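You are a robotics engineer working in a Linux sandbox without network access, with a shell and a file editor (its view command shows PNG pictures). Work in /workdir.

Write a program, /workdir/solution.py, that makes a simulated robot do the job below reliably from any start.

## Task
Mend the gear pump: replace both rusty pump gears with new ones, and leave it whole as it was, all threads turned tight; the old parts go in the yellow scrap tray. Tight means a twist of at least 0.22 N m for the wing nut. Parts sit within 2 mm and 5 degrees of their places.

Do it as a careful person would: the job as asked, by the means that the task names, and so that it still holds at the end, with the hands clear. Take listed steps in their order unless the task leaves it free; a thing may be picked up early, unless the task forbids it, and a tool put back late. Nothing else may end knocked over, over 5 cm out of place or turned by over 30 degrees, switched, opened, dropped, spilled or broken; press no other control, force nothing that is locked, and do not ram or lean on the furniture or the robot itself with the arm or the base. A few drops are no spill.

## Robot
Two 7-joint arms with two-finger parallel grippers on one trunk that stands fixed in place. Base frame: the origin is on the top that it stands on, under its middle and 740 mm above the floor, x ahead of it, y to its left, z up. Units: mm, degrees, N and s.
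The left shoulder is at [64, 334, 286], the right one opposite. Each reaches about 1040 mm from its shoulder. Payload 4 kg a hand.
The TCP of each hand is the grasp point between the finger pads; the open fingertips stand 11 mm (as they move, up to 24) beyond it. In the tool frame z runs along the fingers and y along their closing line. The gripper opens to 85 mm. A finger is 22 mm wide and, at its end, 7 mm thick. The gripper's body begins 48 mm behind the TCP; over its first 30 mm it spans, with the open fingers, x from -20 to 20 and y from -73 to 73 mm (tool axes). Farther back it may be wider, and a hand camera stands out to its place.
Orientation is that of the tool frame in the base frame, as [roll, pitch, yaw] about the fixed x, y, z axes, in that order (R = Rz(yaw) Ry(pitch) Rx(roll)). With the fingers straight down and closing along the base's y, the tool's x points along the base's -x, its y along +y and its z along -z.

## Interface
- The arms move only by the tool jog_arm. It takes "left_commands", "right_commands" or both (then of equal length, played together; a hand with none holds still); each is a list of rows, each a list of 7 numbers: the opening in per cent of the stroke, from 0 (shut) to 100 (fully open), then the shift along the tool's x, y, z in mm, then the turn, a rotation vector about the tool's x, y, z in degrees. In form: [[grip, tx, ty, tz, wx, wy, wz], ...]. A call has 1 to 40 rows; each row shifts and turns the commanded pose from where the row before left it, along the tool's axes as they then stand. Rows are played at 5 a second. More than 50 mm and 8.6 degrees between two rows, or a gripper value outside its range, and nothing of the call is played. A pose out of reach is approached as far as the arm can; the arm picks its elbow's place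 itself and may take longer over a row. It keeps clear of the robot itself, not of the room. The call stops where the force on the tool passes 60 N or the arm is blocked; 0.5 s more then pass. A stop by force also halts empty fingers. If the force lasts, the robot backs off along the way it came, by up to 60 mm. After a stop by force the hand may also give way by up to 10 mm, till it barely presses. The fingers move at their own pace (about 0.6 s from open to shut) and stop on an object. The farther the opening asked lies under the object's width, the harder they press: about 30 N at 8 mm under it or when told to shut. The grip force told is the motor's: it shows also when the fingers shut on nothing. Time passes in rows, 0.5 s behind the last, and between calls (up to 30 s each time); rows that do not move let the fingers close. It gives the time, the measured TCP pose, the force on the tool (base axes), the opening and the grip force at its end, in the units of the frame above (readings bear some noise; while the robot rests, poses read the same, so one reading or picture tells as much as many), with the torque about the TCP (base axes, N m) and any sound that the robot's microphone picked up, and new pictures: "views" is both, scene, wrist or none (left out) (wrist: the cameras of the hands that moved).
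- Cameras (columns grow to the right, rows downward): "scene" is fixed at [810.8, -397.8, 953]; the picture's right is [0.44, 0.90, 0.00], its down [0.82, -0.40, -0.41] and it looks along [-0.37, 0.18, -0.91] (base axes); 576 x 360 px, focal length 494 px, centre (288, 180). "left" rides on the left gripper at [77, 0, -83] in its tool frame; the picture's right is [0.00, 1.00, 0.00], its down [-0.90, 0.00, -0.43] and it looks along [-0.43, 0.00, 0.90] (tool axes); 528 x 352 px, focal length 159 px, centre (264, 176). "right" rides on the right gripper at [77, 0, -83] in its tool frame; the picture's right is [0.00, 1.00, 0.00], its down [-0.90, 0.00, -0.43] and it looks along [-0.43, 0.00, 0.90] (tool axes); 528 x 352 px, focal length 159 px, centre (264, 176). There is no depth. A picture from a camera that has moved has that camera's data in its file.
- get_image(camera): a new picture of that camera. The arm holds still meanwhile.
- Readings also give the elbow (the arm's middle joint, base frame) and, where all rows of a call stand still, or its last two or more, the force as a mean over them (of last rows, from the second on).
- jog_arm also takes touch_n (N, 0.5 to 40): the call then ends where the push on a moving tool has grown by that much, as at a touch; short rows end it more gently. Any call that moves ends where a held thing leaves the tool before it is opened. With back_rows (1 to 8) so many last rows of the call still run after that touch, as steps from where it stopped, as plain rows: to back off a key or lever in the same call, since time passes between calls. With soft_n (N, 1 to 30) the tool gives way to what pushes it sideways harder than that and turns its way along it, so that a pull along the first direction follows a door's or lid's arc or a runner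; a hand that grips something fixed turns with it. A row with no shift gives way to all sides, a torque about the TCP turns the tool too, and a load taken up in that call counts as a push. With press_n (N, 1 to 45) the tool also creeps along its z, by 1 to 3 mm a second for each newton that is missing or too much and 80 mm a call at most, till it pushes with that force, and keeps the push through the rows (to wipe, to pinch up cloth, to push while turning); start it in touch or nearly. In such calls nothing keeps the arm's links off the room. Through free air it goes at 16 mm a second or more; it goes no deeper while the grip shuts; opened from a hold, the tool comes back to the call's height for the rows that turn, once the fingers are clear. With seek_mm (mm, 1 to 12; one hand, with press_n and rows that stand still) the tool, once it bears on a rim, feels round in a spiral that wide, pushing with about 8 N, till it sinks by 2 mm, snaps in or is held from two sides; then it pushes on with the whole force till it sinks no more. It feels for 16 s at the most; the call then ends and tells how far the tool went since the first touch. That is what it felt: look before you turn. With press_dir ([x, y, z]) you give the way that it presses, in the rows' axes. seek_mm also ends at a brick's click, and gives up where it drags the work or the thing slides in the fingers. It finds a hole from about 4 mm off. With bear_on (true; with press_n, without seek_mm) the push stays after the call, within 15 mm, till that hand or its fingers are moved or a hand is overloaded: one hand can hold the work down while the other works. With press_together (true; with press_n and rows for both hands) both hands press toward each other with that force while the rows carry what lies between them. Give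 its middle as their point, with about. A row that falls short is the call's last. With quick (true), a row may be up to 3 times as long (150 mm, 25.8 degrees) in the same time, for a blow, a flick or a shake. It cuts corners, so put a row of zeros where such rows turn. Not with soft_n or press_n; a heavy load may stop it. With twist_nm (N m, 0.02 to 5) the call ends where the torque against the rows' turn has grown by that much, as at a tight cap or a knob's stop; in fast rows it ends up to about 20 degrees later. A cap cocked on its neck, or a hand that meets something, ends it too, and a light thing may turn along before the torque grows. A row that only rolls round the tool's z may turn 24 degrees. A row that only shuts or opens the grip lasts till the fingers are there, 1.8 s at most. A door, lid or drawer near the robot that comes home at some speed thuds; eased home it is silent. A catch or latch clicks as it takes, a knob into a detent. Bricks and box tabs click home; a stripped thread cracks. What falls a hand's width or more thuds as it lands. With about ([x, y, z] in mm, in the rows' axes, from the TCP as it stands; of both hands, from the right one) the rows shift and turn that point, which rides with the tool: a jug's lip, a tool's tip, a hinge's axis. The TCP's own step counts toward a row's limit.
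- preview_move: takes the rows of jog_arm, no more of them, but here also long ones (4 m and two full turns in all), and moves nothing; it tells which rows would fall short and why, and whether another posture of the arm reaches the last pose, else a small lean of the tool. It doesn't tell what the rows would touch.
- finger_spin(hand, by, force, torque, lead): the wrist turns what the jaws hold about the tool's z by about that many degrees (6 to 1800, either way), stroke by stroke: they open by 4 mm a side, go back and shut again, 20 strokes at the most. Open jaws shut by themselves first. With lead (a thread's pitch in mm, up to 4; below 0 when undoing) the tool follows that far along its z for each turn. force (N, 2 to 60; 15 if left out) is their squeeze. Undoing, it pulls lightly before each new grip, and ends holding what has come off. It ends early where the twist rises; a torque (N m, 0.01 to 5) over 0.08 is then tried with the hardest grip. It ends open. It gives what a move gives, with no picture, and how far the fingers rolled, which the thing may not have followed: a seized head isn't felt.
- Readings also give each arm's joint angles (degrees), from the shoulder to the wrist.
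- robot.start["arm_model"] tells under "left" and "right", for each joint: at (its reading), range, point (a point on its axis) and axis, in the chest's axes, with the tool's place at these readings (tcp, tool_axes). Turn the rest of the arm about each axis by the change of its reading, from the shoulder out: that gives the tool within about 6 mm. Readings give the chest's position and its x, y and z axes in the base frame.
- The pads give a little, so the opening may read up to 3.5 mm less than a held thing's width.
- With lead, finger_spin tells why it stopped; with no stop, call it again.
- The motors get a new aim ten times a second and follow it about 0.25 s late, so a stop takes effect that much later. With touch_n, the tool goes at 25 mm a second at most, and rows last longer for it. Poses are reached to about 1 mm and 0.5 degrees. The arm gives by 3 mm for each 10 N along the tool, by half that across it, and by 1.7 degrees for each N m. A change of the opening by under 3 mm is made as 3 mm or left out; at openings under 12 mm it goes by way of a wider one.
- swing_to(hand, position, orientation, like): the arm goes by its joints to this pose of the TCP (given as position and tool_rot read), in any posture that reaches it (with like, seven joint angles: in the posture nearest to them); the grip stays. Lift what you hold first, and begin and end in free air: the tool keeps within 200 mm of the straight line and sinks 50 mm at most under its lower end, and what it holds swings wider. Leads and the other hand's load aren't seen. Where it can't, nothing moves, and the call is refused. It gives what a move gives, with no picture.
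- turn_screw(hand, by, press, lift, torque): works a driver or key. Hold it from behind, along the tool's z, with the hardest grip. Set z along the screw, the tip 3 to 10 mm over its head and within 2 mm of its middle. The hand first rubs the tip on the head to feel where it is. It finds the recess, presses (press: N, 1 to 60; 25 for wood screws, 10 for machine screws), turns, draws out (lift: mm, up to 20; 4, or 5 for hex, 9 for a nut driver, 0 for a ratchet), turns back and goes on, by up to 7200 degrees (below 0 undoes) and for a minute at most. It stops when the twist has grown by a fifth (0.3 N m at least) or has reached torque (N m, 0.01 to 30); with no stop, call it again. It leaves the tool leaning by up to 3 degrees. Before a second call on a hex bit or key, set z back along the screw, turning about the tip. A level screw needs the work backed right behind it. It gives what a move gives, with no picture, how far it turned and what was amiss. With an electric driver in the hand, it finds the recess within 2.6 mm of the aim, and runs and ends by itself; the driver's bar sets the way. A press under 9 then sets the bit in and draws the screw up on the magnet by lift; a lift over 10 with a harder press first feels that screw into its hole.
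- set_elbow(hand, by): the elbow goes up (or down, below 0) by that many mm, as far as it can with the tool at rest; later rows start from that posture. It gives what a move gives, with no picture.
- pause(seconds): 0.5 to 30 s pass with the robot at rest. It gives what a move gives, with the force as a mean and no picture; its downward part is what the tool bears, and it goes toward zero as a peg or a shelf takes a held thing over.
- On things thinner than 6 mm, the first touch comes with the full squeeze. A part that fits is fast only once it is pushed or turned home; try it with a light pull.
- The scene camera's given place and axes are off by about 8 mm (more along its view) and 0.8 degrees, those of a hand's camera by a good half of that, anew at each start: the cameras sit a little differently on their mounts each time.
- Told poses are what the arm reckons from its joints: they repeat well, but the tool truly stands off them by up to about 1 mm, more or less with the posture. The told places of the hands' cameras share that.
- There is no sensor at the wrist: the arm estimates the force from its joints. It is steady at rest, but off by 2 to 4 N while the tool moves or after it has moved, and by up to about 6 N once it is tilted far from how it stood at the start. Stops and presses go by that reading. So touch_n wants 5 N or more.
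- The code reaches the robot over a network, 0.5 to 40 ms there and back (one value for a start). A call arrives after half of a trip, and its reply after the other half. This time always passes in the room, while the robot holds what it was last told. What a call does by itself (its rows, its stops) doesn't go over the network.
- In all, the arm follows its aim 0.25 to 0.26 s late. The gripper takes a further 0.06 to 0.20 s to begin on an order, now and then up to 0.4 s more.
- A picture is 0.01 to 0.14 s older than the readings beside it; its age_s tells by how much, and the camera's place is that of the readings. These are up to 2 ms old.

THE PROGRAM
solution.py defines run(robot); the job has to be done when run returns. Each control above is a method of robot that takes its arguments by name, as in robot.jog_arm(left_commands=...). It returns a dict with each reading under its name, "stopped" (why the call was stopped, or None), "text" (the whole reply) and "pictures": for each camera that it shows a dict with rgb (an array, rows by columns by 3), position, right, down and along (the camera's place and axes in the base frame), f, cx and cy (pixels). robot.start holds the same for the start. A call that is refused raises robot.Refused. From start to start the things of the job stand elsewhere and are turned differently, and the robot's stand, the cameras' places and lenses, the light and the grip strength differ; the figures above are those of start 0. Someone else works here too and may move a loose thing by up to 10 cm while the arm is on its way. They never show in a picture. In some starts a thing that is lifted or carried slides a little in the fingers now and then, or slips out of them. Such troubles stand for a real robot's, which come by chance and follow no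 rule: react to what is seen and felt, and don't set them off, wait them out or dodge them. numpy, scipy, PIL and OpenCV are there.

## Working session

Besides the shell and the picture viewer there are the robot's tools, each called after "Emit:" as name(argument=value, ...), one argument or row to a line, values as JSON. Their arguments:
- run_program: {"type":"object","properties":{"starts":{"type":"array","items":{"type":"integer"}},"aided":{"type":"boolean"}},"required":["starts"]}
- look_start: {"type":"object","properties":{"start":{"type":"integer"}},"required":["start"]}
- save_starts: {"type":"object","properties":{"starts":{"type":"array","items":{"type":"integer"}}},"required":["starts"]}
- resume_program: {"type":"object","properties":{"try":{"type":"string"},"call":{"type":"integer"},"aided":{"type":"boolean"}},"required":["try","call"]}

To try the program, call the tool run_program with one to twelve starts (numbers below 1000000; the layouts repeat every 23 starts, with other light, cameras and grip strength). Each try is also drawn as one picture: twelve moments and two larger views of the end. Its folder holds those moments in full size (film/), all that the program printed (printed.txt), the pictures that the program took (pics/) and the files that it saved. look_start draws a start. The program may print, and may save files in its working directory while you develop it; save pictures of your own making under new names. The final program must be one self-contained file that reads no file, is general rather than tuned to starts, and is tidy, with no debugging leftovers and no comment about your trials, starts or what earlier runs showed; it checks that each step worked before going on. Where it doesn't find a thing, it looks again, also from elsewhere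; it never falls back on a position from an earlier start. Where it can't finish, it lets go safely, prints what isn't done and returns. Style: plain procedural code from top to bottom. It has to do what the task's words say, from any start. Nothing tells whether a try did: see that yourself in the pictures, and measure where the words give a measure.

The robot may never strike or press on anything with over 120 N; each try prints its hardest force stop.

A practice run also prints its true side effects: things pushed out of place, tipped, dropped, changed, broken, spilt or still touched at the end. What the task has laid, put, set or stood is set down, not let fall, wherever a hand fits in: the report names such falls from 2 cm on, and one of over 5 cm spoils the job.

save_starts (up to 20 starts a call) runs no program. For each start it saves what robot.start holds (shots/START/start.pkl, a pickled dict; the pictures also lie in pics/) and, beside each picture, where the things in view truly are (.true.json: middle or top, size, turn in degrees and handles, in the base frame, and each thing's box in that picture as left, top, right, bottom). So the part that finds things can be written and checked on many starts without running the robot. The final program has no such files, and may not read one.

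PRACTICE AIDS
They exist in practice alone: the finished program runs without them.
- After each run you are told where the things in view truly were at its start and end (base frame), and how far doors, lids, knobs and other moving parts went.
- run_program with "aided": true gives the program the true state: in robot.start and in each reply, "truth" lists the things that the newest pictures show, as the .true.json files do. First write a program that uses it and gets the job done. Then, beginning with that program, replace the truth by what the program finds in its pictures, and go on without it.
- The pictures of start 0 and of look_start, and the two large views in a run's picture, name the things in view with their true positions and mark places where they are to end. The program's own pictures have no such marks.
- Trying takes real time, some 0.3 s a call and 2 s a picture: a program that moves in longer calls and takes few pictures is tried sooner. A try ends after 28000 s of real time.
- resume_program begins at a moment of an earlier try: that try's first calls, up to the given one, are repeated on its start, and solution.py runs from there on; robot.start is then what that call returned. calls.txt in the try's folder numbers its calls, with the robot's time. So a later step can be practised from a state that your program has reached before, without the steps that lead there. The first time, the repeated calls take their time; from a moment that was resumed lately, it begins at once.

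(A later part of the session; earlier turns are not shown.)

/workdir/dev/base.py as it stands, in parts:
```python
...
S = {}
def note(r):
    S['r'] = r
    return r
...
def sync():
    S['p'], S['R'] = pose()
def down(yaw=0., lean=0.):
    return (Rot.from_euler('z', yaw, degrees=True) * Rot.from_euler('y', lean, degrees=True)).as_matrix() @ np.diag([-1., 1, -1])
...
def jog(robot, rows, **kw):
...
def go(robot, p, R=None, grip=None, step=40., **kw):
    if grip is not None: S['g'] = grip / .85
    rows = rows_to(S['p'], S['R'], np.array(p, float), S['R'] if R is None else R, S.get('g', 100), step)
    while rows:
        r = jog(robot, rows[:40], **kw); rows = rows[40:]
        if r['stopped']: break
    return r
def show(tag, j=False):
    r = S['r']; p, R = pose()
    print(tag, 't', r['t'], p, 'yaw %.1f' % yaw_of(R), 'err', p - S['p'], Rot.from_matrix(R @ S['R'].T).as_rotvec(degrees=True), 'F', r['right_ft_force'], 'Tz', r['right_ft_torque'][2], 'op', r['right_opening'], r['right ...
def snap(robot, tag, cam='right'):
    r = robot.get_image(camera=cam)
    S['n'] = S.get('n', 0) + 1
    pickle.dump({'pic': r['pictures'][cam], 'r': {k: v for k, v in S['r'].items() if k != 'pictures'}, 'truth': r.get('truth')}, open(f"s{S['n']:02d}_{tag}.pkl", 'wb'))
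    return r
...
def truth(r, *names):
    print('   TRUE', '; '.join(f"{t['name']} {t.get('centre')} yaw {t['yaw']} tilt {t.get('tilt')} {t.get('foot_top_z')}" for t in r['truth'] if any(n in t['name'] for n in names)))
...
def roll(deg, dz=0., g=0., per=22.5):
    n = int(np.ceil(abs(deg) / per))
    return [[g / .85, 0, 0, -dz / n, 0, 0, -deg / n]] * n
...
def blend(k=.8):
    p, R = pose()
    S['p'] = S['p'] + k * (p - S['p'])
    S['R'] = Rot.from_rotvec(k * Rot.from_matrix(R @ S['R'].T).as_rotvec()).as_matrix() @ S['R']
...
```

```bash
cd /workdir; echo ------; cat dev/base.py; echo ------; cat dev/a1.py
```

```text
------
import numpy as np, cv2, pickle, time
from scipy.spatial.transform import Rotation as Rot
np.set_printoptions(precision=2, suppress=True, linewidth=200)
S = {}
def note(r):
    S['r'] = r
    return r
def pose(r=None):
    r = r or S['r']
    return np.array(r['right_position'], float), Rot.from_euler('xyz', r['right_tool_rot'], degrees=True).as_matrix()
def yaw_of(R): return np.degrees(np.arctan2(-R[1,0], -R[0,0]))
def sync():
    S['p'], S['R'] = pose()
def down(yaw=0., lean=0.):
    return (Rot.from_euler('z', yaw, degrees=True) * Rot.from_euler('y', lean, degrees=True)).as_matrix() @ np.diag([-1., 1, -1])
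def rows_to(p0, R0, p1, R1, grip, step=40., turn=8.):
    rv = Rot.from_matrix(R0.T @ R1).as_rotvec(degrees=True)
    n = max(1, int(np.ceil(max(np.linalg.norm(p1 - p0) / step, np.linalg.norm(rv) / turn))))
    d = Rot.from_rotvec(rv / n, degrees=True).as_matrix()
    rows = []; R = R0
    for i in range(n):
        rows.append([grip] + list(map(float, R.T @ (p1 - p0) / n)) + list(map(float, rv / n)))
        R = R @ d
    return rows
def jog(robot, rows, **kw):
    S['g'] = rows[-1][0]
    r = note(robot.jog_arm(right_commands=rows, **kw))
    P = [S['p']]; Rs = [S['R']]
    for w in rows:
        P.append(P[-1] + Rs[-1] @ np.array(w[1:4], float)); Rs.append(Rs[-1] @ Rot.from_rotvec(w[4:7], degrees=True).as_matrix())
    S['p'], S['R'] = P[-1], Rs[-1]
    if r['stopped']:
        p, R = pose(); best = 1e9
        for i in range(len(rows)):
            for t in np.linspace(0, 1, 41):
                q = P[i] + t * (P[i+1] - P[i]); Q = Rs[i] @ Rot.from_rotvec(t * np.array(rows[i][4:7], float), degrees=True).as_matrix()
                e = np.linalg.norm(q - p) ** 2 + np.degrees(Rot.from_matrix(Q.T @ R).magnitude()) ** 2
                if e < best: best = e; S['p'], S['R'] = q, Q
    return r
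def go(robot, p, R=None, grip=None, step=40., **kw):
    if grip is not None: S['g'] = grip / .85
    rows = rows_to(S['p'], S['R'], np.array(p, float), S['R'] if R is None else R, S.get('g', 100), step)
    while rows:
        r = jog(robot, rows[:40], **kw); rows = rows[40:]
        if r['stopped']: break
    return r
def show(tag, j=False):
    r = S['r']; p, R = pose()
    print(tag, 't', r['t'], p, 'yaw %.1f' % yaw_of(R), 'err', p - S['p'], Rot.from_matrix(R @ S['R'].T).as_rotvec(degrees=True), 'F', r['right_ft_force'], 'Tz', r['right_ft_torque'][2], 'op', r['right_opening'], r['right_gripper_force'], r['right_joint angles'] if j else '', (r['stopped'] or '')[:90], r.get('sound', ''), [l for l in r['text'].split('\n') if 'sound' in l or 'hear' in l] or '')
def snap(robot, tag, cam='right'):
    r = robot.get_image(camera=cam)
    S['n'] = S.get('n', 0) + 1
    pickle.dump({'pic': r['pictures'][cam], 'r': {k: v for k, v in S['r'].items() if k != 'pictures'}, 'truth': r.get('truth')}, open(f"s{S['n']:02d}_{tag}.pkl", 'wb'))
    return r
def grip(robot, mm, n=1):
    return jog(robot, [[mm / .85, 0, 0, 0, 0, 0, 0]] * n)
def truth(r, *names):
    print('   TRUE', '; '.join(f"{t['name']} {t.get('centre')} yaw {t['yaw']} tilt {t.get('tilt')} {t.get('foot_top_z')}" for t in r['truth'] if any(n in t['name'] for n in names)))
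def home(robot):
    note(robot.start)
    note(robot.swing_to(hand='right', position=[475, -230, 250], orientation=[180, 0, 180], like=[60, 55, 95, 95, -55, 90, -140]))
    S['p'], S['R'] = np.array([475., -230, 250]), down(0)
def roll(deg, dz=0., g=0., per=22.5):
    n = int(np.ceil(abs(deg) / per))
    return [[g / .85, 0, 0, -dz / n, 0, 0, -deg / n]] * n
def trim(robot, p, R=None, n=3, tol=.3):
    p = np.array(p, float)
    go(robot, p, R)
    for i in range(n):
        e = pose()[0] - p
        if np.abs(e).max() < tol: break
        S['p'] = S['p'] + .7 * e
        go(robot, p)
def blend(k=.8):
    p, R = pose()
    S['p'] = S['p'] + k * (p - S['p'])
    S['R'] = Rot.from_rotvec(k * Rot.from_matrix(R @ S['R'].T).as_rotvec()).as_matrix() @ S['R']
def descend(robot, p, h=12, R=None):
    p = np.array(p, float); R = down(round(yaw_of(S['R']))) if R is None else R
    go(robot, p + [0, 0, h], R, step=15)
    for f in (.6, .3, 0):
        blend()
        go(robot, p + [0, 0, h * f], R, step=3)
def unscrew(robot, x, y):
    go(robot, [x, y, 145], down(0), grip=50); descend(robot, [x, y, 112]); show('at nut', True)
    for i in range(16):
        jog(robot, [[0] * 7] + roll(180, dz=.625))
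        if i >= 10:
            z0 = pose()[0][2]
            jog(robot, [[0, 0, 0, -2.5, 0, 0, 0], [0] * 7, [0] * 7]); show('   pull %d' % i)
            if pose()[0][2] - z0 > 1.5 and S['r']['right_ft_force'][2] > -4: break
            jog(robot, [[0, 0, 0, 2.5, 0, 0, 0]])
        jog(robot, [[50 / .85] + [0] * 6] + roll(-180, g=50))
        if i % 3 == 0: show('back %d' % i, True)
    go(robot, S['p'] + [0, 0, 25], step=5); jog(robot, roll(-180)); show('nut off', True)
------
class Lost(Exception): pass
def things(robot, tag, cam='right'):
    r = snap(robot, tag, cam); S['T'] = r['truth']; return r['truth']
def near(T, name, p):
    c = [t for t in T if name in t['name']]
    return min(c, key=lambda t: np.linalg.norm(np.array(t.get('centre', t.get('top')))[:len(p)] - p)) if c else None
def extra():
    return [l for l in S['r']['text'].split('\n') if not l.startswith(('left_', 'right_', 'chest', 't:', 'right joints allow'))]
def mv(robot, p, R=None, **kw):
    r = go(robot, p, R, **kw)
    if r['stopped'] or np.linalg.norm(pose()[0] - S['p']) > 5 or extra():
        print('MOVE TROUBLE', r['t'], pose()[0], S['p'], r['right_opening'], str(extra())[:150])
        if r['stopped'] or np.linalg.norm(pose()[0] - S['p']) > 5: raise Lost()
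    blend(.4)
def inhand(robot, name, tag):
    p, R = pose(); t = near(things(robot, tag), name, p)
    d = R.T @ (np.array(t['centre']) - p)
    ref = S.get('ref')
    if tag.startswith('held'): S['ref'] = ref = (d, t['tilt'])
    flag = np.abs(d - ref[0]).max() > 1.3 or abs(t['tilt'] - ref[1]) > 1
    if flag: print('   SLID' if flag else '   ', tag, name, d, 'tilt', t['tilt'], 'yaw', round(t['yaw'] - yaw_of(R)), 'was', ref, 'op', S['r']['right_opening'], 't', S['r']['t'])
    return t
def turn_to(robot, yaw):
    d = yaw - S['yaw']; S['yaw'] = yaw
    if abs(d) > .5: jog(robot, roll(d, g=S['g'] * .85))
    if S['r']['stopped']: show('TURN TROUBLE'); print(extra()); raise Lost()
def pick(robot, name, guess, dz, op, yawf, H=150):
    mv(robot, [*S['p'][:2], max(H, S['p'][2])], grip=op); S['lean'] = lean_for(guess, H); turn_to(robot, 0); mv(robot, [*guess, H], down(0, S['lean']))
    for k in range(3):
        t = near(things(robot, 'hover'), name, guess)
        if np.linalg.norm(np.array(t['centre'][:2]) - guess) < 6: break
        print('MOVED', name, guess, t, S['r']['t']); guess = np.array(t['centre'][:2]); S['lean'] = lean_for(guess, H); mv(robot, [*guess, H], down(0, S['lean']))
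    c = t['centre']; S['yaw'] = yawf(t['yaw']); S['off'] = lambda: -16 * down(S['yaw'], S['lean'])[:, 2] * [1, 1, 0]
    if abs(S['yaw']) > 20: S['yaw'] = 0; turn_to(robot, yawf(t['yaw']))
    z = t['foot_top_z'][0] + dz
    descend(robot, [c[0], c[1], z + 30] + S['off'](), h=8, R=down(S['yaw'], S['lean'])); t2 = near(things(robot, 'pre'), name, c)
    if np.linalg.norm(np.array(t2['centre']) - c) > 2: print('MOVED LATE', name, c, t2, S['r']['t']); return pick(robot, name, np.array(t2['centre'][:2]), dz, op, yawf, H)
    descend(robot, [c[0], c[1], z] + S['off'](), R=down(S['yaw'], S['lean'])); grip(robot, 0)
    t2 = inhand(robot, name, 'held')
    if np.linalg.norm(np.array(t2['centre']) - c) > 3: print('MOVED LATEST', name, c, t2, S['r']['t']); raise Lost()
    return t
def carry(robot, name, xy, yaw, H):
    mv(robot, [*S['p'][:2], S['p'][2] + 30], step=5); mv(robot, [*S['p'][:2], max(H, S['p'][2])]); inhand(robot, name, 'up')
    S['yaw'] = yaw; mv(robot, [*xy, H] + S['off'](), down(yaw, S['lean'])); return inhand(robot, name, 'over')
def place(robot, name, xy, zb, rise, op):
    t = near(S['T'], name, pose()[0]); p = pose()[0]; off = p[2] - t['foot_top_z'][0]
    descend(robot, [*xy, zb + off + rise] + S['off'](), R=down(S['yaw'], S['lean'])); inhand(robot, name, 'low')
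    r = go(robot, [*xy, zb + off - 8] + S['off'](), step=2, touch_n=8); short = pose()[0][2] - off - zb
    t = near(things(robot, 'set'), name, pose()[0])
    if short > 2.5 or 'force' not in (r['stopped'] or ''): print('PLACE TROUBLE', name, short, t, extra()); raise Lost()
    if op: grip(robot, op); mv(robot, S['p'] + [0, 0, 45], step=15); things(robot, 'after')
def transfer(robot, name, src, dz, op, yawf, Hp, dst, yaw, H, zb, rise, op2, track=None):
    for k in range(4):
        try:
            pick(robot, name, src, dz, op, yawf, Hp); carry(robot, name, dst, yaw, H)
            if track:
                t = near(S['T'], track[0], dst); c = np.array(t.get('top', t.get('centre'))[:2]) + track[1]
                if np.linalg.norm(c - dst) > 3: print('MOVED target', dst, t); dst = c; mv(robot, [*dst, H]); things(robot, 'over')
                dst = c
            place(robot, name, dst, zb, rise, op2); return
        except Lost:
            p = pose()[0]; note(robot.pause(seconds=1.5)); sync(); S['yaw'] = (yaw_of(S['R']) - 30) % -360 + 30
            t = near(things(robot, 'lost') + things(robot, 'lost', 'scene'), name, p); print('LOST at', p, t['name'], t['centre'], 'tilt', t['tilt'], 'yaw', t['yaw'], t['foot_top_z'])
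            if S['r']['right_opening'] > 5 or t['tilt'] > 3: raise
            src = np.array(t['centre'][:2]); mv(robot, S['p'] + [0, 0, 30])
def lean_for(xy, z):
    for l in range(0, 25, 2):
        w = np.array([*xy, z]) - 309 * down(0, -l)[:, 2]
        if np.linalg.norm(w - [60, -335, 286]) < 722: return -l
def wrap(a, m): return (a + m / 2) % m - m / 2
def job(robot):
    note(robot.start)
    lp = robot.start['left_position']; r = robot.jog_arm(left_commands=[[100, 0, 0, (lp[2] - 470) / 4, 0, 0, 0]] * 4 + [[100, (lp[0] - 460) / 6, (170 - lp[1]) / 6, 0, 0, 0, 0]] * 6); print('left', r['left_position'], r['left_elbow'], r['stopped'])
    note(robot.swing_to(hand='right', position=[500, -300, 300], orientation=[180, 0, 180], like=[-15, 30, -30, 95, 20, 65, 140])); sync(); S['yaw'] = 0
    mv(robot, [560, -220, 280], down(0)); T = things(robot, 'survey') + things(robot, 'scene', 'scene')
    P = np.array(near(T, 'body', [0, 0])['centre'][:2]); tray = near(T, 'scrap', [0, 0]); tray = np.array(tray.get('top', tray.get('centre'))[:2])
    G = [np.array(g) for g in {tuple(t['centre'][:2]) for t in T if 'new' in t['name']}]; print(P, tray, G)
    for yaw, d in ((0, (0, -60)), (-90, (-60, -30)), (-180, (0, -60)), (-270, (0, 0))):
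        turn_to(robot, yaw); mv(robot, [*(P + d), 150], down(yaw)); things(robot, 'cal')
    turn_to(robot, 0)
    def free(cands, avoid): return max(cands, key=lambda c: min([70] + [np.linalg.norm(c - a) for a in avoid]))
    g30 = lambda y: wrap(y, 30); g180 = lambda y: wrap(y + 70, 180) - 70
    for i, g in enumerate(G):
        if g[0] < P[0] - 90 and g[1] > P[1] - 70:
            G[i] = free([P + d for d in ((0, -110), (70, -110), (140, -140))], G); transfer(robot, 'new', g, 55, 30, g30, 165, G[i], 0, 170, 12, 8, 30)
    N = []
    for sx in (-43, 43):
        xy = np.array(near(T, 'wing', P + [sx, 0])['centre'][:2])
        mv(robot, [*S['p'][:2], 150], down(S['yaw']), grip=50); turn_to(robot, -180); mv(robot, [*xy, 150], down(-180)); things(robot, 'nut'); descend(robot, [*xy, 112], R=down(-180))
        for i in range(16):
            jog(robot, [[0] * 7] + roll(180, dz=.625))
            if extra(): print(i, extra())
            if i >= 11:
                z0 = pose()[0][2]
                jog(robot, [[0, 0, 0, -2.5, 0, 0, 0], [0] * 7, [0] * 7])
                if pose()[0][2] - z0 > 1.5 and S['r']['right_ft_force'][2] > -4: break
                jog(robot, [[0, 0, 0, 2.5, 0, 0, 0]])
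            jog(robot, [[50 / .85] + [0] * 6] + roll(-180, g=50)); blend(.5); S['p'][:2] = S['p'][:2]; go(robot, [*xy, 112 + .625 * (i + 1)], down(-180))
        S['yaw'] = S['lean'] = 0; S['off'] = lambda: np.zeros(3); print('nut off', i); inhand(robot, 'wing', 'held')
        spot = free([P + d for d in ((-90, -110), (-30, -130), (30, -110), (90, -140), (-130, -140))], G + N); N.append(spot)
        try: carry(robot, 'wing', spot, 0, 150); place(robot, 'wing', spot, 12, 6, 30)
        except Lost:
            p = pose()[0]; note(robot.pause(seconds=1.5)); sync(); t = near(things(robot, 'lost') + things(robot, 'lost', 'scene'), 'wing', p); print('LOST at', p, t)
            if t['tilt'] > 3: raise
            transfer(robot, 'wing', np.array(t['centre'][:2]), 26, 30, lambda y: wrap(y + 70, 180) - 70, 150, spot, 0, 150, 12, 6, 30)
    C, W = P + [-165, 62], P + [-165, -22]
    transfer(robot, 'cover', P, 24, 70, g180, 150, C, 0, 135, 22, 6, 70)
    transfer(robot, 'plate', P, 19, 75, g180, 150, W, 0, 130, 22, 6, 75)
    for sx in (-15, 15):
        d = np.array([-25, sx * 1.6]); transfer(robot, 'rusty', P + [sx, 0], 55, 28, lambda y: 0, 150, tray + d, 0, 165, 16, 8, 30, ('scrap', d))
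    for g, sx, ph in zip(G, (-15, 15), (0, 15)):
        transfer(robot, 'new', g, 55, 30, g30, 165, P + [sx, 0], -ph, 168, 31, 33, 28, ('body', [sx, 0]))
    transfer(robot, 'plate', W, 19, 75, g180, 150, P, 0, 135, 60, 44, 75, ('body', [0, 0]))
    transfer(robot, 'cover', C, 24, 70, g180, 150, P, 0, 140, 68, 36, 70, ('body', [0, 0]))
    for n, sx in zip(N, (-43, 43)):
        transfer(robot, 'wing', n, 26, 30, g180, 150, P + [sx, 0], 0, 150, 94, 10, 0, ('body', [sx, 0]))
        xy = np.array(near(S['T'], 'body', P)['centre'][:2]) + [sx, 0]
        for i in range(17):
            r = jog(robot, [[0] * 7] + roll(-180, dz=-.625, per=22.5 if i < 10 else 10), twist_nm=.5)
            if r['stopped']:
                print('  stop', i, r['right_ft_torque'][2]); t = near(things(robot, 'tight'), 'wing', xy); print('     ', t['yaw'], t['foot_top_z'])
                break
            jog(robot, [[50 / .85] + [0] * 6] + roll(180, g=50)); blend(.5); go(robot, [*xy, max(112, 120 - .625 * (i + 1))], down(0))
        tz = []
        for k in range(12):
            tz.append(S['r']['right_ft_torque'][2])
            if tz[-1] > .6: break
            jog(robot, roll(-.5) + [[0] * 7] * 2)
            if extra(): print(extra())
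        y = yaw_of(pose()[1]); S['yaw'] = y if y < 30 else y - 360
        grip(robot, 50); sync(); mv(robot, S['p'] + [0, 0, 40]); turn_to(robot, 0); t = near(things(robot, 'done'), 'wing', xy); print('  tight', tz, 'hand', round(y), 'nut', t['yaw'], t['foot_top_z'])
    mv(robot, [*P, 250]); print('DONE')
def run(robot):
    try: job(robot)
    except Lost:
        print('LOST'); robot.pause(seconds=2)
```

```bash
cd /workdir; cat dev/cal1.py; echo -----; cat dev/rect.py; echo -----; cat dev/vw.py; ls; ls runs; ls runs/012_start5 | head -100
```

```text
import pickle, glob, sys, numpy as np, cv2
from scipy.spatial.transform import Rotation as Rot
from scipy.optimize import least_squares
np.set_printoptions(precision=3,suppress=True,linewidth=200)
def cam(v,d,mode):
    p=v['pic']
    if mode==0:
        C=np.array(p['position']); M=np.array([p['right'],p['down'],p['along']]).T
    else:
        s=v['r']; R=Rot.from_euler('xyz',s['right_tool_rot'],degrees=True).as_matrix()
        a=np.radians(25.5); M=R@np.array([[0,1,0],[-np.cos(a),0,-np.sin(a)],[-np.sin(a),0,np.cos(a)]]).T; C=s['right_position']+R@[77.4,0.7,-82.2]
    return C+M@d[:3], M@Rot.from_rotvec(d[3:6],degrees=True).as_matrix(), p['f']*(1+d[6]/100 if len(d)>6 else 1)
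def proj(c,P):
    q=(P-c[0])@c[1]; return q[...,:2]/q[...,2:]*c[2]+[263.5,175.5]
def back(c,uv,z):
    d=np.concatenate([(uv-[263.5,175.5])/c[2],np.ones(uv.shape[:-1]+(1,))],-1)@c[1].T
    return c[0]+d*((z-c[0][2])/d[...,2])[...,None]
def calib(V,mode,cx=475,verbose=True):
    X,Y=np.meshgrid(np.arange(cx-340,cx+340,1.),np.arange(-345,-45,1.),indexing='ij'); G=np.dstack([X,Y,X*0+12])
    d=np.zeros(6)
    for it,sr in enumerate([14,3,2]):
        T=[]
        for v in V:
            c=cam(v,d,mode); uv=proj(c,G).astype(np.float32); rgb=v['pic']['rgb'].astype(np.float32)
            im=cv2.remap(rgb,uv[...,0],uv[...,1],cv2.INTER_CUBIC)
            s=im.sum(2)+1; r=im[...,0]/s; g=im[...,1]/s
            ok=(abs(r-.46)<.05)&(abs(g-.345)<.03)&(s>150)&(np.linalg.norm(G-c[0],axis=2)<300)&(((G-c[0])@c[1])[...,2]>10)
            ok=cv2.erode(ok.astype(np.uint8),np.ones((5,5)))
            L=np.log(s).astype(np.float32); T.append((cv2.GaussianBlur(L,(0,0),1)-cv2.GaussianBlur(L,(0,0),5),ok,c))
        Mt=[]; h=16
        for i in range(len(V)):
            for j in range(i+1,len(V)):
                ok=cv2.erode(T[i][1]&T[j][1],np.ones((2*h+1,2*h+1)),borderValue=0)
                A=[];B=[]
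                for x in range(h+sr,680-h-sr,16):
                    for y in range(h+sr,300-h-sr,16):
                        if not ok[x,y]: continue
                        m=cv2.matchTemplate(T[j][0][x-h-sr:x+h+sr+1,y-h-sr:y+h+sr+1],T[i][0][x-h:x+h+1,y-h:y+h+1],cv2.TM_CCOEFF_NORMED)
                        a,b=np.unravel_index(m.argmax(),m.shape)
                        if m[a,b]<.6 or a in(0,2*sr) or b in(0,2*sr): continue
                        da=(m[a+1,b]-m[a-1,b])/2/(2*m[a,b]-m[a+1,b]-m[a-1,b]); db=(m[a,b+1]-m[a,b-1])/2/(2*m[a,b]-m[a,b+1]-m[a,b-1])
                        A.append(G[x,y]);B.append(G[x,y]+[a+da-sr,b+db-sr,0])
                if A: Mt.append((i,j,proj(T[i][2],np.array(A)),proj(T[j][2],np.array(B))))
        def res(d,split=False):
            cs=[cam(v,d,mode) for v in V]
            r=[(back(cs[i],a,12)-back(cs[j],b,12))[:,:2] for i,j,a,b in Mt]
            return r if split else np.concatenate(r).ravel()
        d=least_squares(res,d,loss='soft_l1',f_scale=.4).x
        if verbose: print(mode,d,len(res(d))//2,np.median(abs(res(d))))
    if verbose:
        for (i,j,a,b),r in zip(Mt,res(d,True)):
            if len(r)>15: print(i,j,len(r),np.median(r,0),np.median(abs(r-np.median(r,0)),0))
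    return d,T
if __name__=='__main__':
    V=[pickle.load(open(f,'rb')) for f in sorted(glob.glob(sys.argv[1]+'/s*.pkl'))]
    for mode in (0,1): d,T=calib(V,mode)
    cv2.imwrite('v/m.png',np.hstack([np.clip(128+t[0]*2000,0,255)*(.4+.6*t[1]) for t in T[:6]]))
-----
import sys; sys.path.insert(0,'/workdir/dev')
from cal1 import *
def load(pat): return pickle.load(open(sorted(glob.glob(pat))[-1],'rb'))
def rect(v,d,c0,half,z,k=6,step=10,c=None):
    c=c or cam(v,d,1)
    X,Y=np.meshgrid(c0[0]+np.arange(-half[0]*k,half[0]*k)/k,c0[1]-np.arange(-half[1]*k,half[1]*k)/k)
    uv=proj(c,np.dstack([X,Y,X*0+z])).astype(np.float32)
    im=cv2.remap(v['pic']['rgb'][...,::-1].copy(),uv[...,0],uv[...,1],cv2.INTER_CUBIC); o=im.copy()
    for x in range(-(half[0]//step)*step,half[0],step):
        u=int((x+half[0])*k); cv2.line(o,(u,0),(u,9999),(255,255,0),1); cv2.putText(im,str(x+c0[0]),(u+1,10),0,.35,(255,255,255))
    for y in range(-(half[1]//step)*step,half[1],step):
        u=int((-y+half[1])*k); cv2.line(o,(0,u),(9999,u),(255,255,0),1); cv2.putText(im,str(y+c0[1]),(0,u-1),0,.35,(255,255,255))
    return cv2.addWeighted(im,.7,o,.3,0)
def sheet(ims,cols,f='/workdir/v/m.png'):
    h=max(i.shape[0] for i in ims); w=max(i.shape[1] for i in ims)
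    ims=[np.pad(i,((0,h-i.shape[0]+2),(0,w-i.shape[1]+2),(0,0))) for i in ims]
    while len(ims)%cols: ims.append(ims[0]*0)
    cv2.imwrite(f,np.vstack([np.hstack(ims[i:i+cols]) for i in range(0,len(ims),cols)]))
D0=np.array([0.554,4.018,10.972,-0.442,-0.256,0.053])
-----
import sys, pickle, cv2, numpy as np
# usage: vw.py scale cols file[:x0,y0,x1,y1] ...
sc=float(sys.argv[1]); cols=int(sys.argv[2]); ims=[]
for a in sys.argv[3:]:
    f,*c=a.split(":"); import glob; f=sorted(glob.glob(f))[-1]
    im = pickle.load(open(f,'rb'))['pic']['rgb'][...,::-1] if f.endswith('pkl') else cv2.imread(f)
    if c:
        x0,y0,x1,y1=map(int,c[0].split(',')); im=im[y0:y1,x0:x1]
    ims.append(cv2.resize(im,None,fx=sc,fy=sc,interpolation=cv2.INTER_CUBIC))
h=max(i.shape[0] for i in ims); w=max(i.shape[1] for i in ims)
ims=[np.pad(i,((0,h-i.shape[0]),(0,w-i.shape[1]),(0,0))) for i in ims]
while len(ims)%cols: ims.append(ims[0]*0)
cv2.imwrite('/workdir/v/m.png',np.vstack([np.hstack(ims[i:i+cols]) for i in range(0,len(ims),cols)]))
__pycache__
dev
pics
runs
shots
solution.py
start0
v
003_start0
004_start0
005_start0
006_start0
007_start0
008_start0
009_start0
010_start0
011_start1
011_start3
012_start2
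012_start4
012_start5
012_start6
calls.txt
film
film.png
pics
printed.txt
s01_survey.pkl
s02_scene.pkl
s03_cal.pkl
s04_cal.pkl
s05_cal.pkl
s06_cal.pkl
s07_nut.pkl
s08_held.pkl
s09_up.pkl
s10_over.pkl
s11_low.pkl
s12_set.pkl
s13_lost.pkl
s14_lost.pkl
s15_hover.pkl
s16_pre.pkl
s17_held.pkl
s18_up.pkl
s19_over.pkl
s20_low.pkl
s21_set.pkl
s22_after.pkl
s23_nut.pkl
s24_held.pkl
s25_up.pkl
s26_over.pkl
s27_low.pkl
s28_set.pkl
s29_lost.pkl
s30_lost.pkl
s31_hover.pkl
s32_pre.pkl
s33_held.pkl
s34_up.pkl
s35_over.pkl
s36_low.pkl
s37_set.pkl
s38_after.pkl
s39_hover.pkl
s40_hover.pkl
s41_pre.pkl
s42_held.pkl
s43_lost.pkl
s44_lost.pkl
solution.py
```

```bash
cd /workdir; cut -c1-330 runs/012_start5/printed.txt; echo; sed -n 1,75p runs/012_start5/calls.txt | cut -c1-220
```

```text
left [460.1, 170.0, 469.9] [188.2, 296.1, 685.0] None
[ 475. -183.] [ 690. -140.] [array([ 565., -268.]), array([ 605., -337.])]
14 ['stopped in row 9 (right hand): the held thing left the tool; the commanded pose is now the measured one']
nut off 14
   SLID up wing [18.86  0.6  50.8 ] tilt 0 yaw 53 was (array([19.11,  0.2 , 21.3 ]), 0) op 0.0 t 155.1
   SLID over wing [-30.36 110.28  46.6 ] tilt 0 yaw 53 was (array([19.11,  0.2 , 21.3 ]), 0) op 0.0 t 156.4
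   SLID low wing [-30.75 110.15 -29.85] tilt 0 yaw 53 was (array([19.11,  0.2 , 21.3 ]), 0) op 0.0 t 160.7
PLACE TROUBLE wing -7.700000000000003 {'name': 'wing nut', 'centre': [416.0, -183.0, 105.0], 'size': [38.0, 16.0, 22.0], 'yaw': 53.0, 'tilt': 0, 'foot_top_z': [94.0, 115.0]} []
LOST at [ 385.4 -293.1   61.3] {'name': 'wing nut', 'centre': [416.0, -183.0, 105.0], 'size': [38.0, 16.0, 22.0], 'yaw': 53.0, 'tilt': 0, 'foot_top_z': [94.0, 115.0]}
nut off 11
   SLID up wing [123.4   83.5   54.84] tilt 0 yaw 104 was (array([122.94,  83.44,  25.04]), 0) op 0.0 t 300.3
   SLID over wing [119.83   0.16 127.43] tilt 0 yaw 180 was (array([122.94,  83.44,  25.04]), 0) op 0.0 t 302.2
   SLID low wing [119.83   1.63 132.69] tilt 0 yaw 180 was (array([122.94,  83.44,  25.04]), 0) op 0.0 t 306.1
PLACE TROUBLE wing -8.200000000000017 {'name': 'wing nut', 'centre': [385.0, -292.0, 23.0], 'size': [38.0, 16.0, 22.0], 'yaw': 180.0, 'tilt': 0, 'foot_top_z': [12.0, 34.0]} []
LOST at [ 504.8 -293.4  141.6] {'name': 'wing nut', 'centre': [385.0, -292.0, 23.0], 'size': [38.0, 16.0, 22.0], 'yaw': 180.0, 'tilt': 0, 'foot_top_z': [12.0, 34.0]}
MOVED cover [ 475. -183.] {'name': 'red pump cover', 'centre': [406.0, -141.0, 79.0], 'size': [108.0, 50.0, 21.0], 'yaw': 105.0, 'tilt': 0, 'foot_top_z': [68.0, 89.0]} 337.7
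MOVE TROUBLE 351.1 [ 406.4 -140.5  122.5] [ 406. -141.  122.] 0.0 ['stopped in row 6 (right hand): the held thing left the tool; the commanded pose is now the measured one']
LOST at [ 406.4 -140.5  122.5] red pump cover [409.0, -140.0, 83.0] tilt 5 yaw 105.0 [70.0, 95.0]
LOST

1 4.3 s jog_arm
2 11.4 s swing_to
3 12.6 s jog_arm
4 12.6 s get_image
5 12.6 s get_image
6 14.7 s jog_arm
7 14.7 s get_image
8 17.1 s jog_arm
9 18.2 s jog_arm
10 18.2 s get_image
11 19.8 s jog_arm
12 20.7 s jog_arm
13 20.7 s get_image
14 22.7 s jog_arm
15 23.6 s jog_arm
16 23.7 s get_image
17 27.8 s jog_arm
18 28.5 s jog_arm
19 31.3 s jog_arm
20 32.2 s jog_arm
21 32.3 s get_image
22 33.2 s jog_arm
23 34.1 s jog_arm
24 35.0 s jog_arm
25 36.0 s jog_arm
26 39.4 s jog_arm
27 43.0 s jog_arm
28 43.8 s jog_arm
29 47.0 s jog_arm
30 50.6 s jog_arm
31 51.4 s jog_arm
32 54.6 s jog_arm
33 58.3 s jog_arm
34 59.0 s jog_arm
35 62.4 s jog_arm
36 65.9 s jog_arm
37 66.6 s jog_arm
38 70.0 s jog_arm
39 73.7 s jog_arm
40 74.4 s jog_arm
41 77.7 s jog_arm
42 80.7 s jog_arm
43 81.4 s jog_arm
44 84.6 s jog_arm
45 88.1 s jog_arm
46 88.8 s jog_arm
47 92.5 s jog_arm
48 96.1 s jog_arm
49 96.8 s jog_arm
50 100.0 s jog_arm
51 103.7 s jog_arm
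52 104.5 s jog_arm
53 107.7 s jog_arm
54 111.4 s jog_arm
55 112.1 s jog_arm
56 115.7 s jog_arm
57 119.4 s jog_arm
58 120.1 s jog_arm
59 123.3 s jog_arm
60 124.5 s jog_arm
61 125.2 s jog_arm
62 128.4 s jog_arm
63 129.1 s jog_arm
64 132.4 s jog_arm
65 133.5 s jog_arm
66 134.2 s jog_arm
67 137.7 s jog_arm
68 138.4 s jog_arm
69 141.7 s jog_arm
70 142.8 s jog_arm
71 143.5 s jog_arm
72 146.7 s jog_arm
73 147.4 s jog_arm
74 151.4 s jog_arm
75 152.6 s jog_arm
```

```bash
cd /workdir; R=runs/012_start5; python dev/vw.py 1.2 2 $R/s07_nut.pkl $R/s08_held.pkl $R/s09_up.pkl $R/s13_lost.pkl $R/s15_hover.pkl $R/s17_held.pkl
```

```text
(no output)
```

View /workdir/v/m.png

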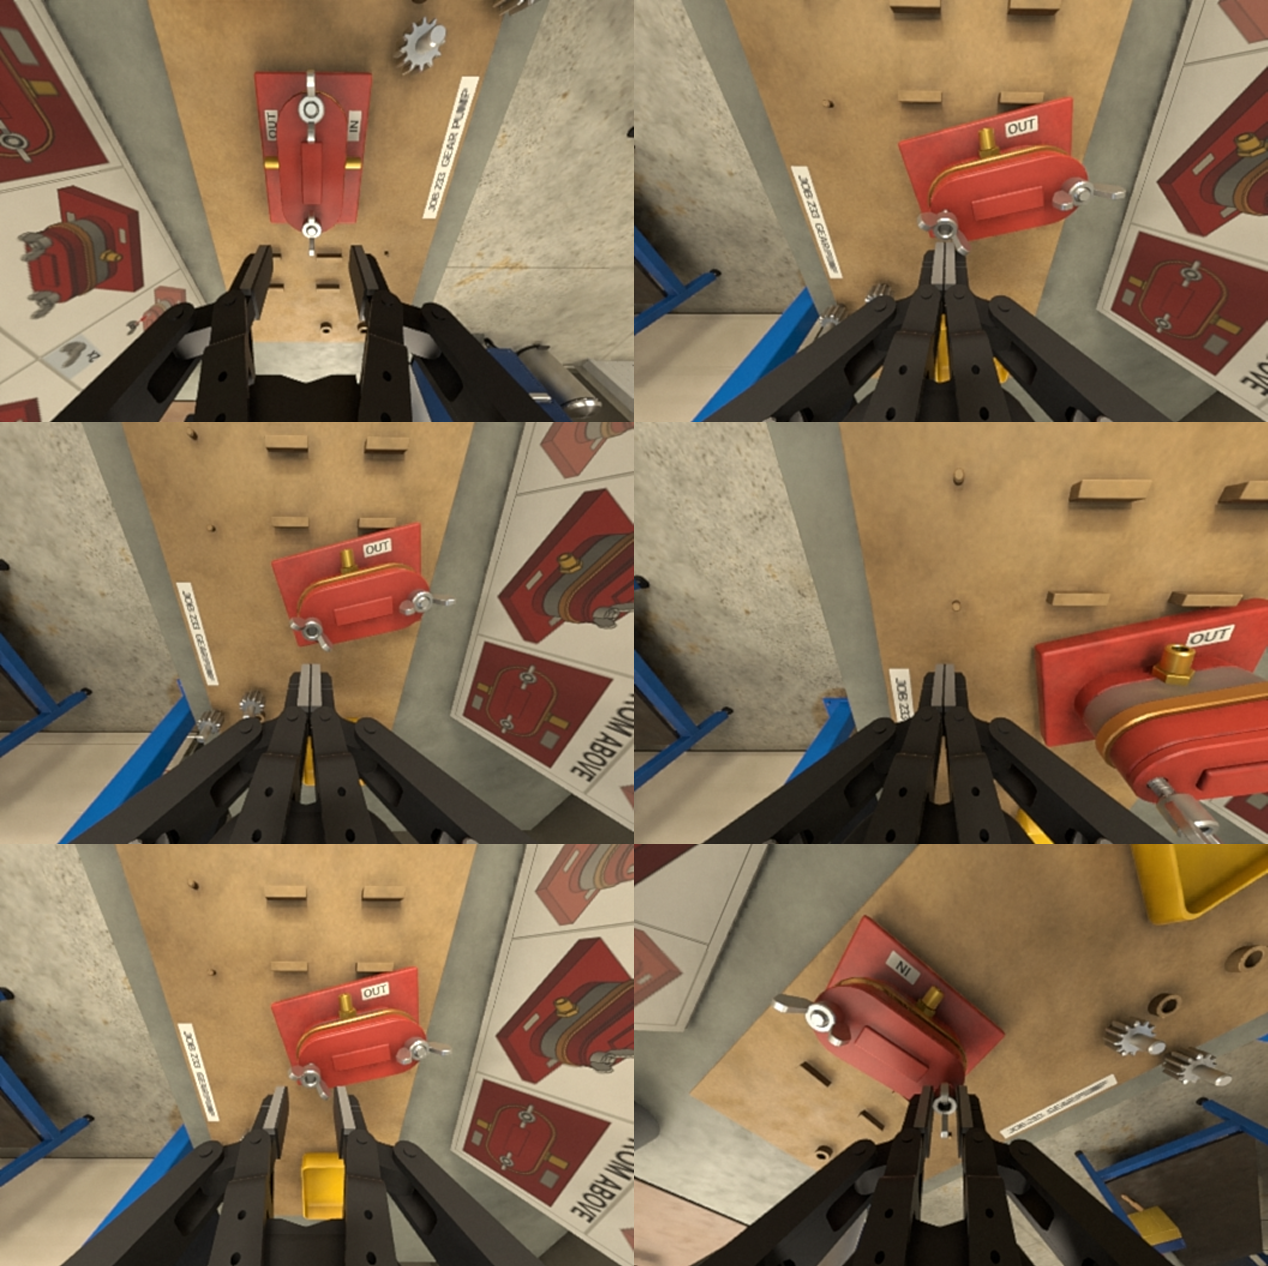

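```bash
cd /workdir; ls runs/012_start5/film runs/012_start5/pics | head -30; head -c 600 runs/012_start5/film/*.json 2>/dev/null
```

```text
runs/012_start5/film:
00_0s.png
01_18s.png
02_47s.png
03_70s.png
04_100s.png
05_123s.png
06_160s.png
07_183s.png
08_232s.png
09_276s.png
10_326s.png
11_356s.png

runs/012_start5/pics:
000_left.json
000_left.png
000_right.json
000_right.png
000_scene.json
000_scene.png
005_right.json
005_right.png
006_scene.json
006_scene.png
008_right.json
008_right.png
012_right.json
012_right.png
015_right.json
```

View /workdir/runs/012_start5/film.png

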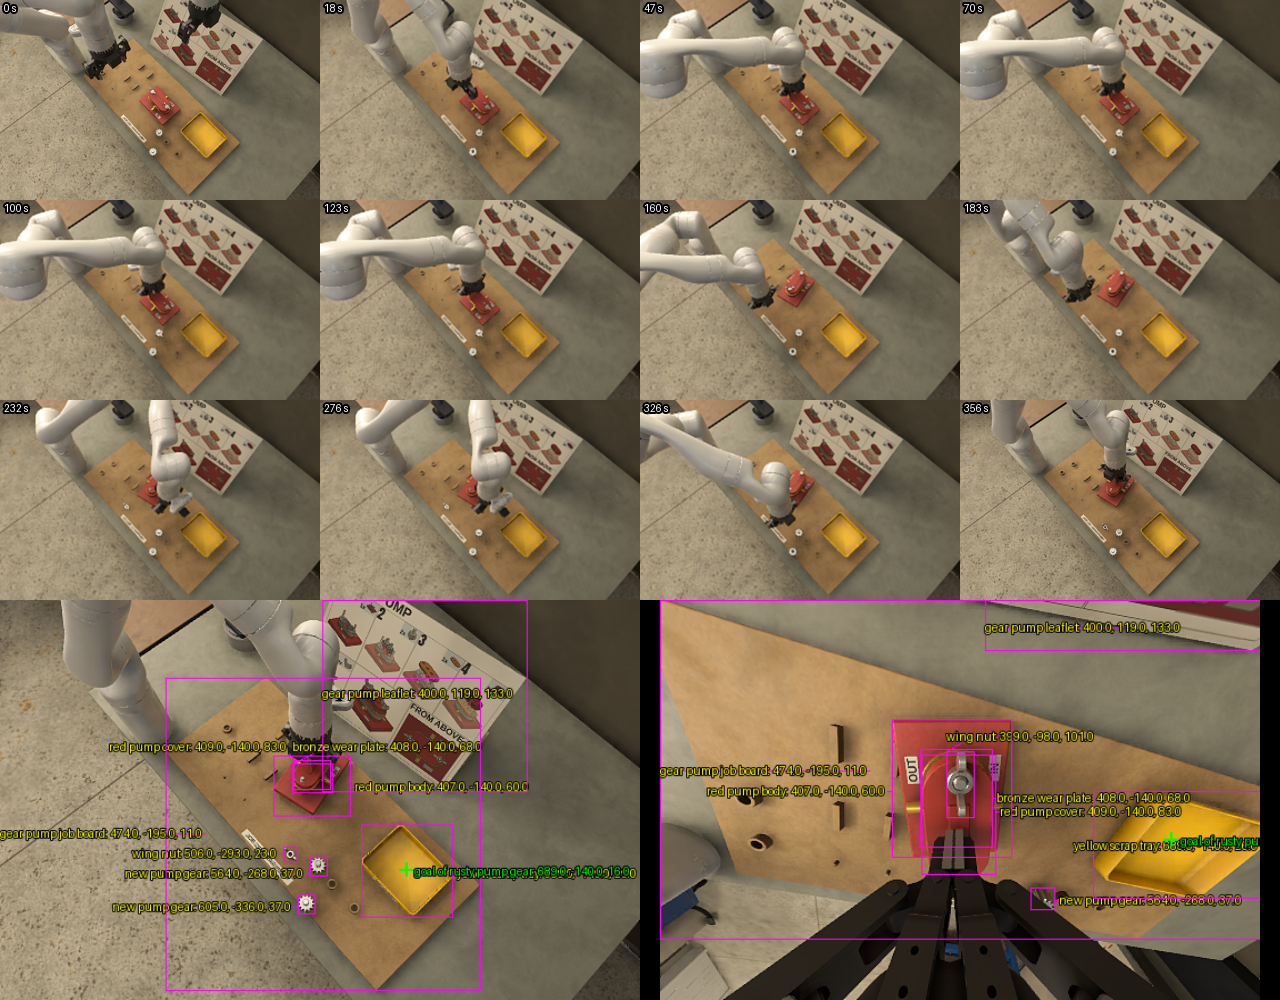

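```bash
cd /workdir; cat > dev/t5.py <<'EOF'
def run(robot):
    note(robot.start); sync(); S['g']=50/.85
    xy=np.array([432.,-183]); S['p']=np.array([*xy,112+.625*12]); S['R']=down(-180)
    def look(tag):
        r=snap(robot,tag); show(tag); truth(r,'wing','body')
    look('start')
    for i in range(12,15):
        jog(robot, [[0] * 7] + roll(180, dz=.625)); look('stroke%d'%i)
        jog(robot, [[0, 0, 0, -2.5, 0, 0, 0], [0] * 7, [0] * 7]); look('pull')
        jog(robot, [[0, 0, 0, 2.5, 0, 0, 0]])
        jog(robot, [[50 / .85] + [0] * 6] + roll(-180, g=50)); blend(.5); go(robot, [*xy, 112 + .625 * (i + 1)], down(-180)); look('back')
EOF
cat dev/base.py dev/t5.py > solution.py
```

```text
(no output)
```

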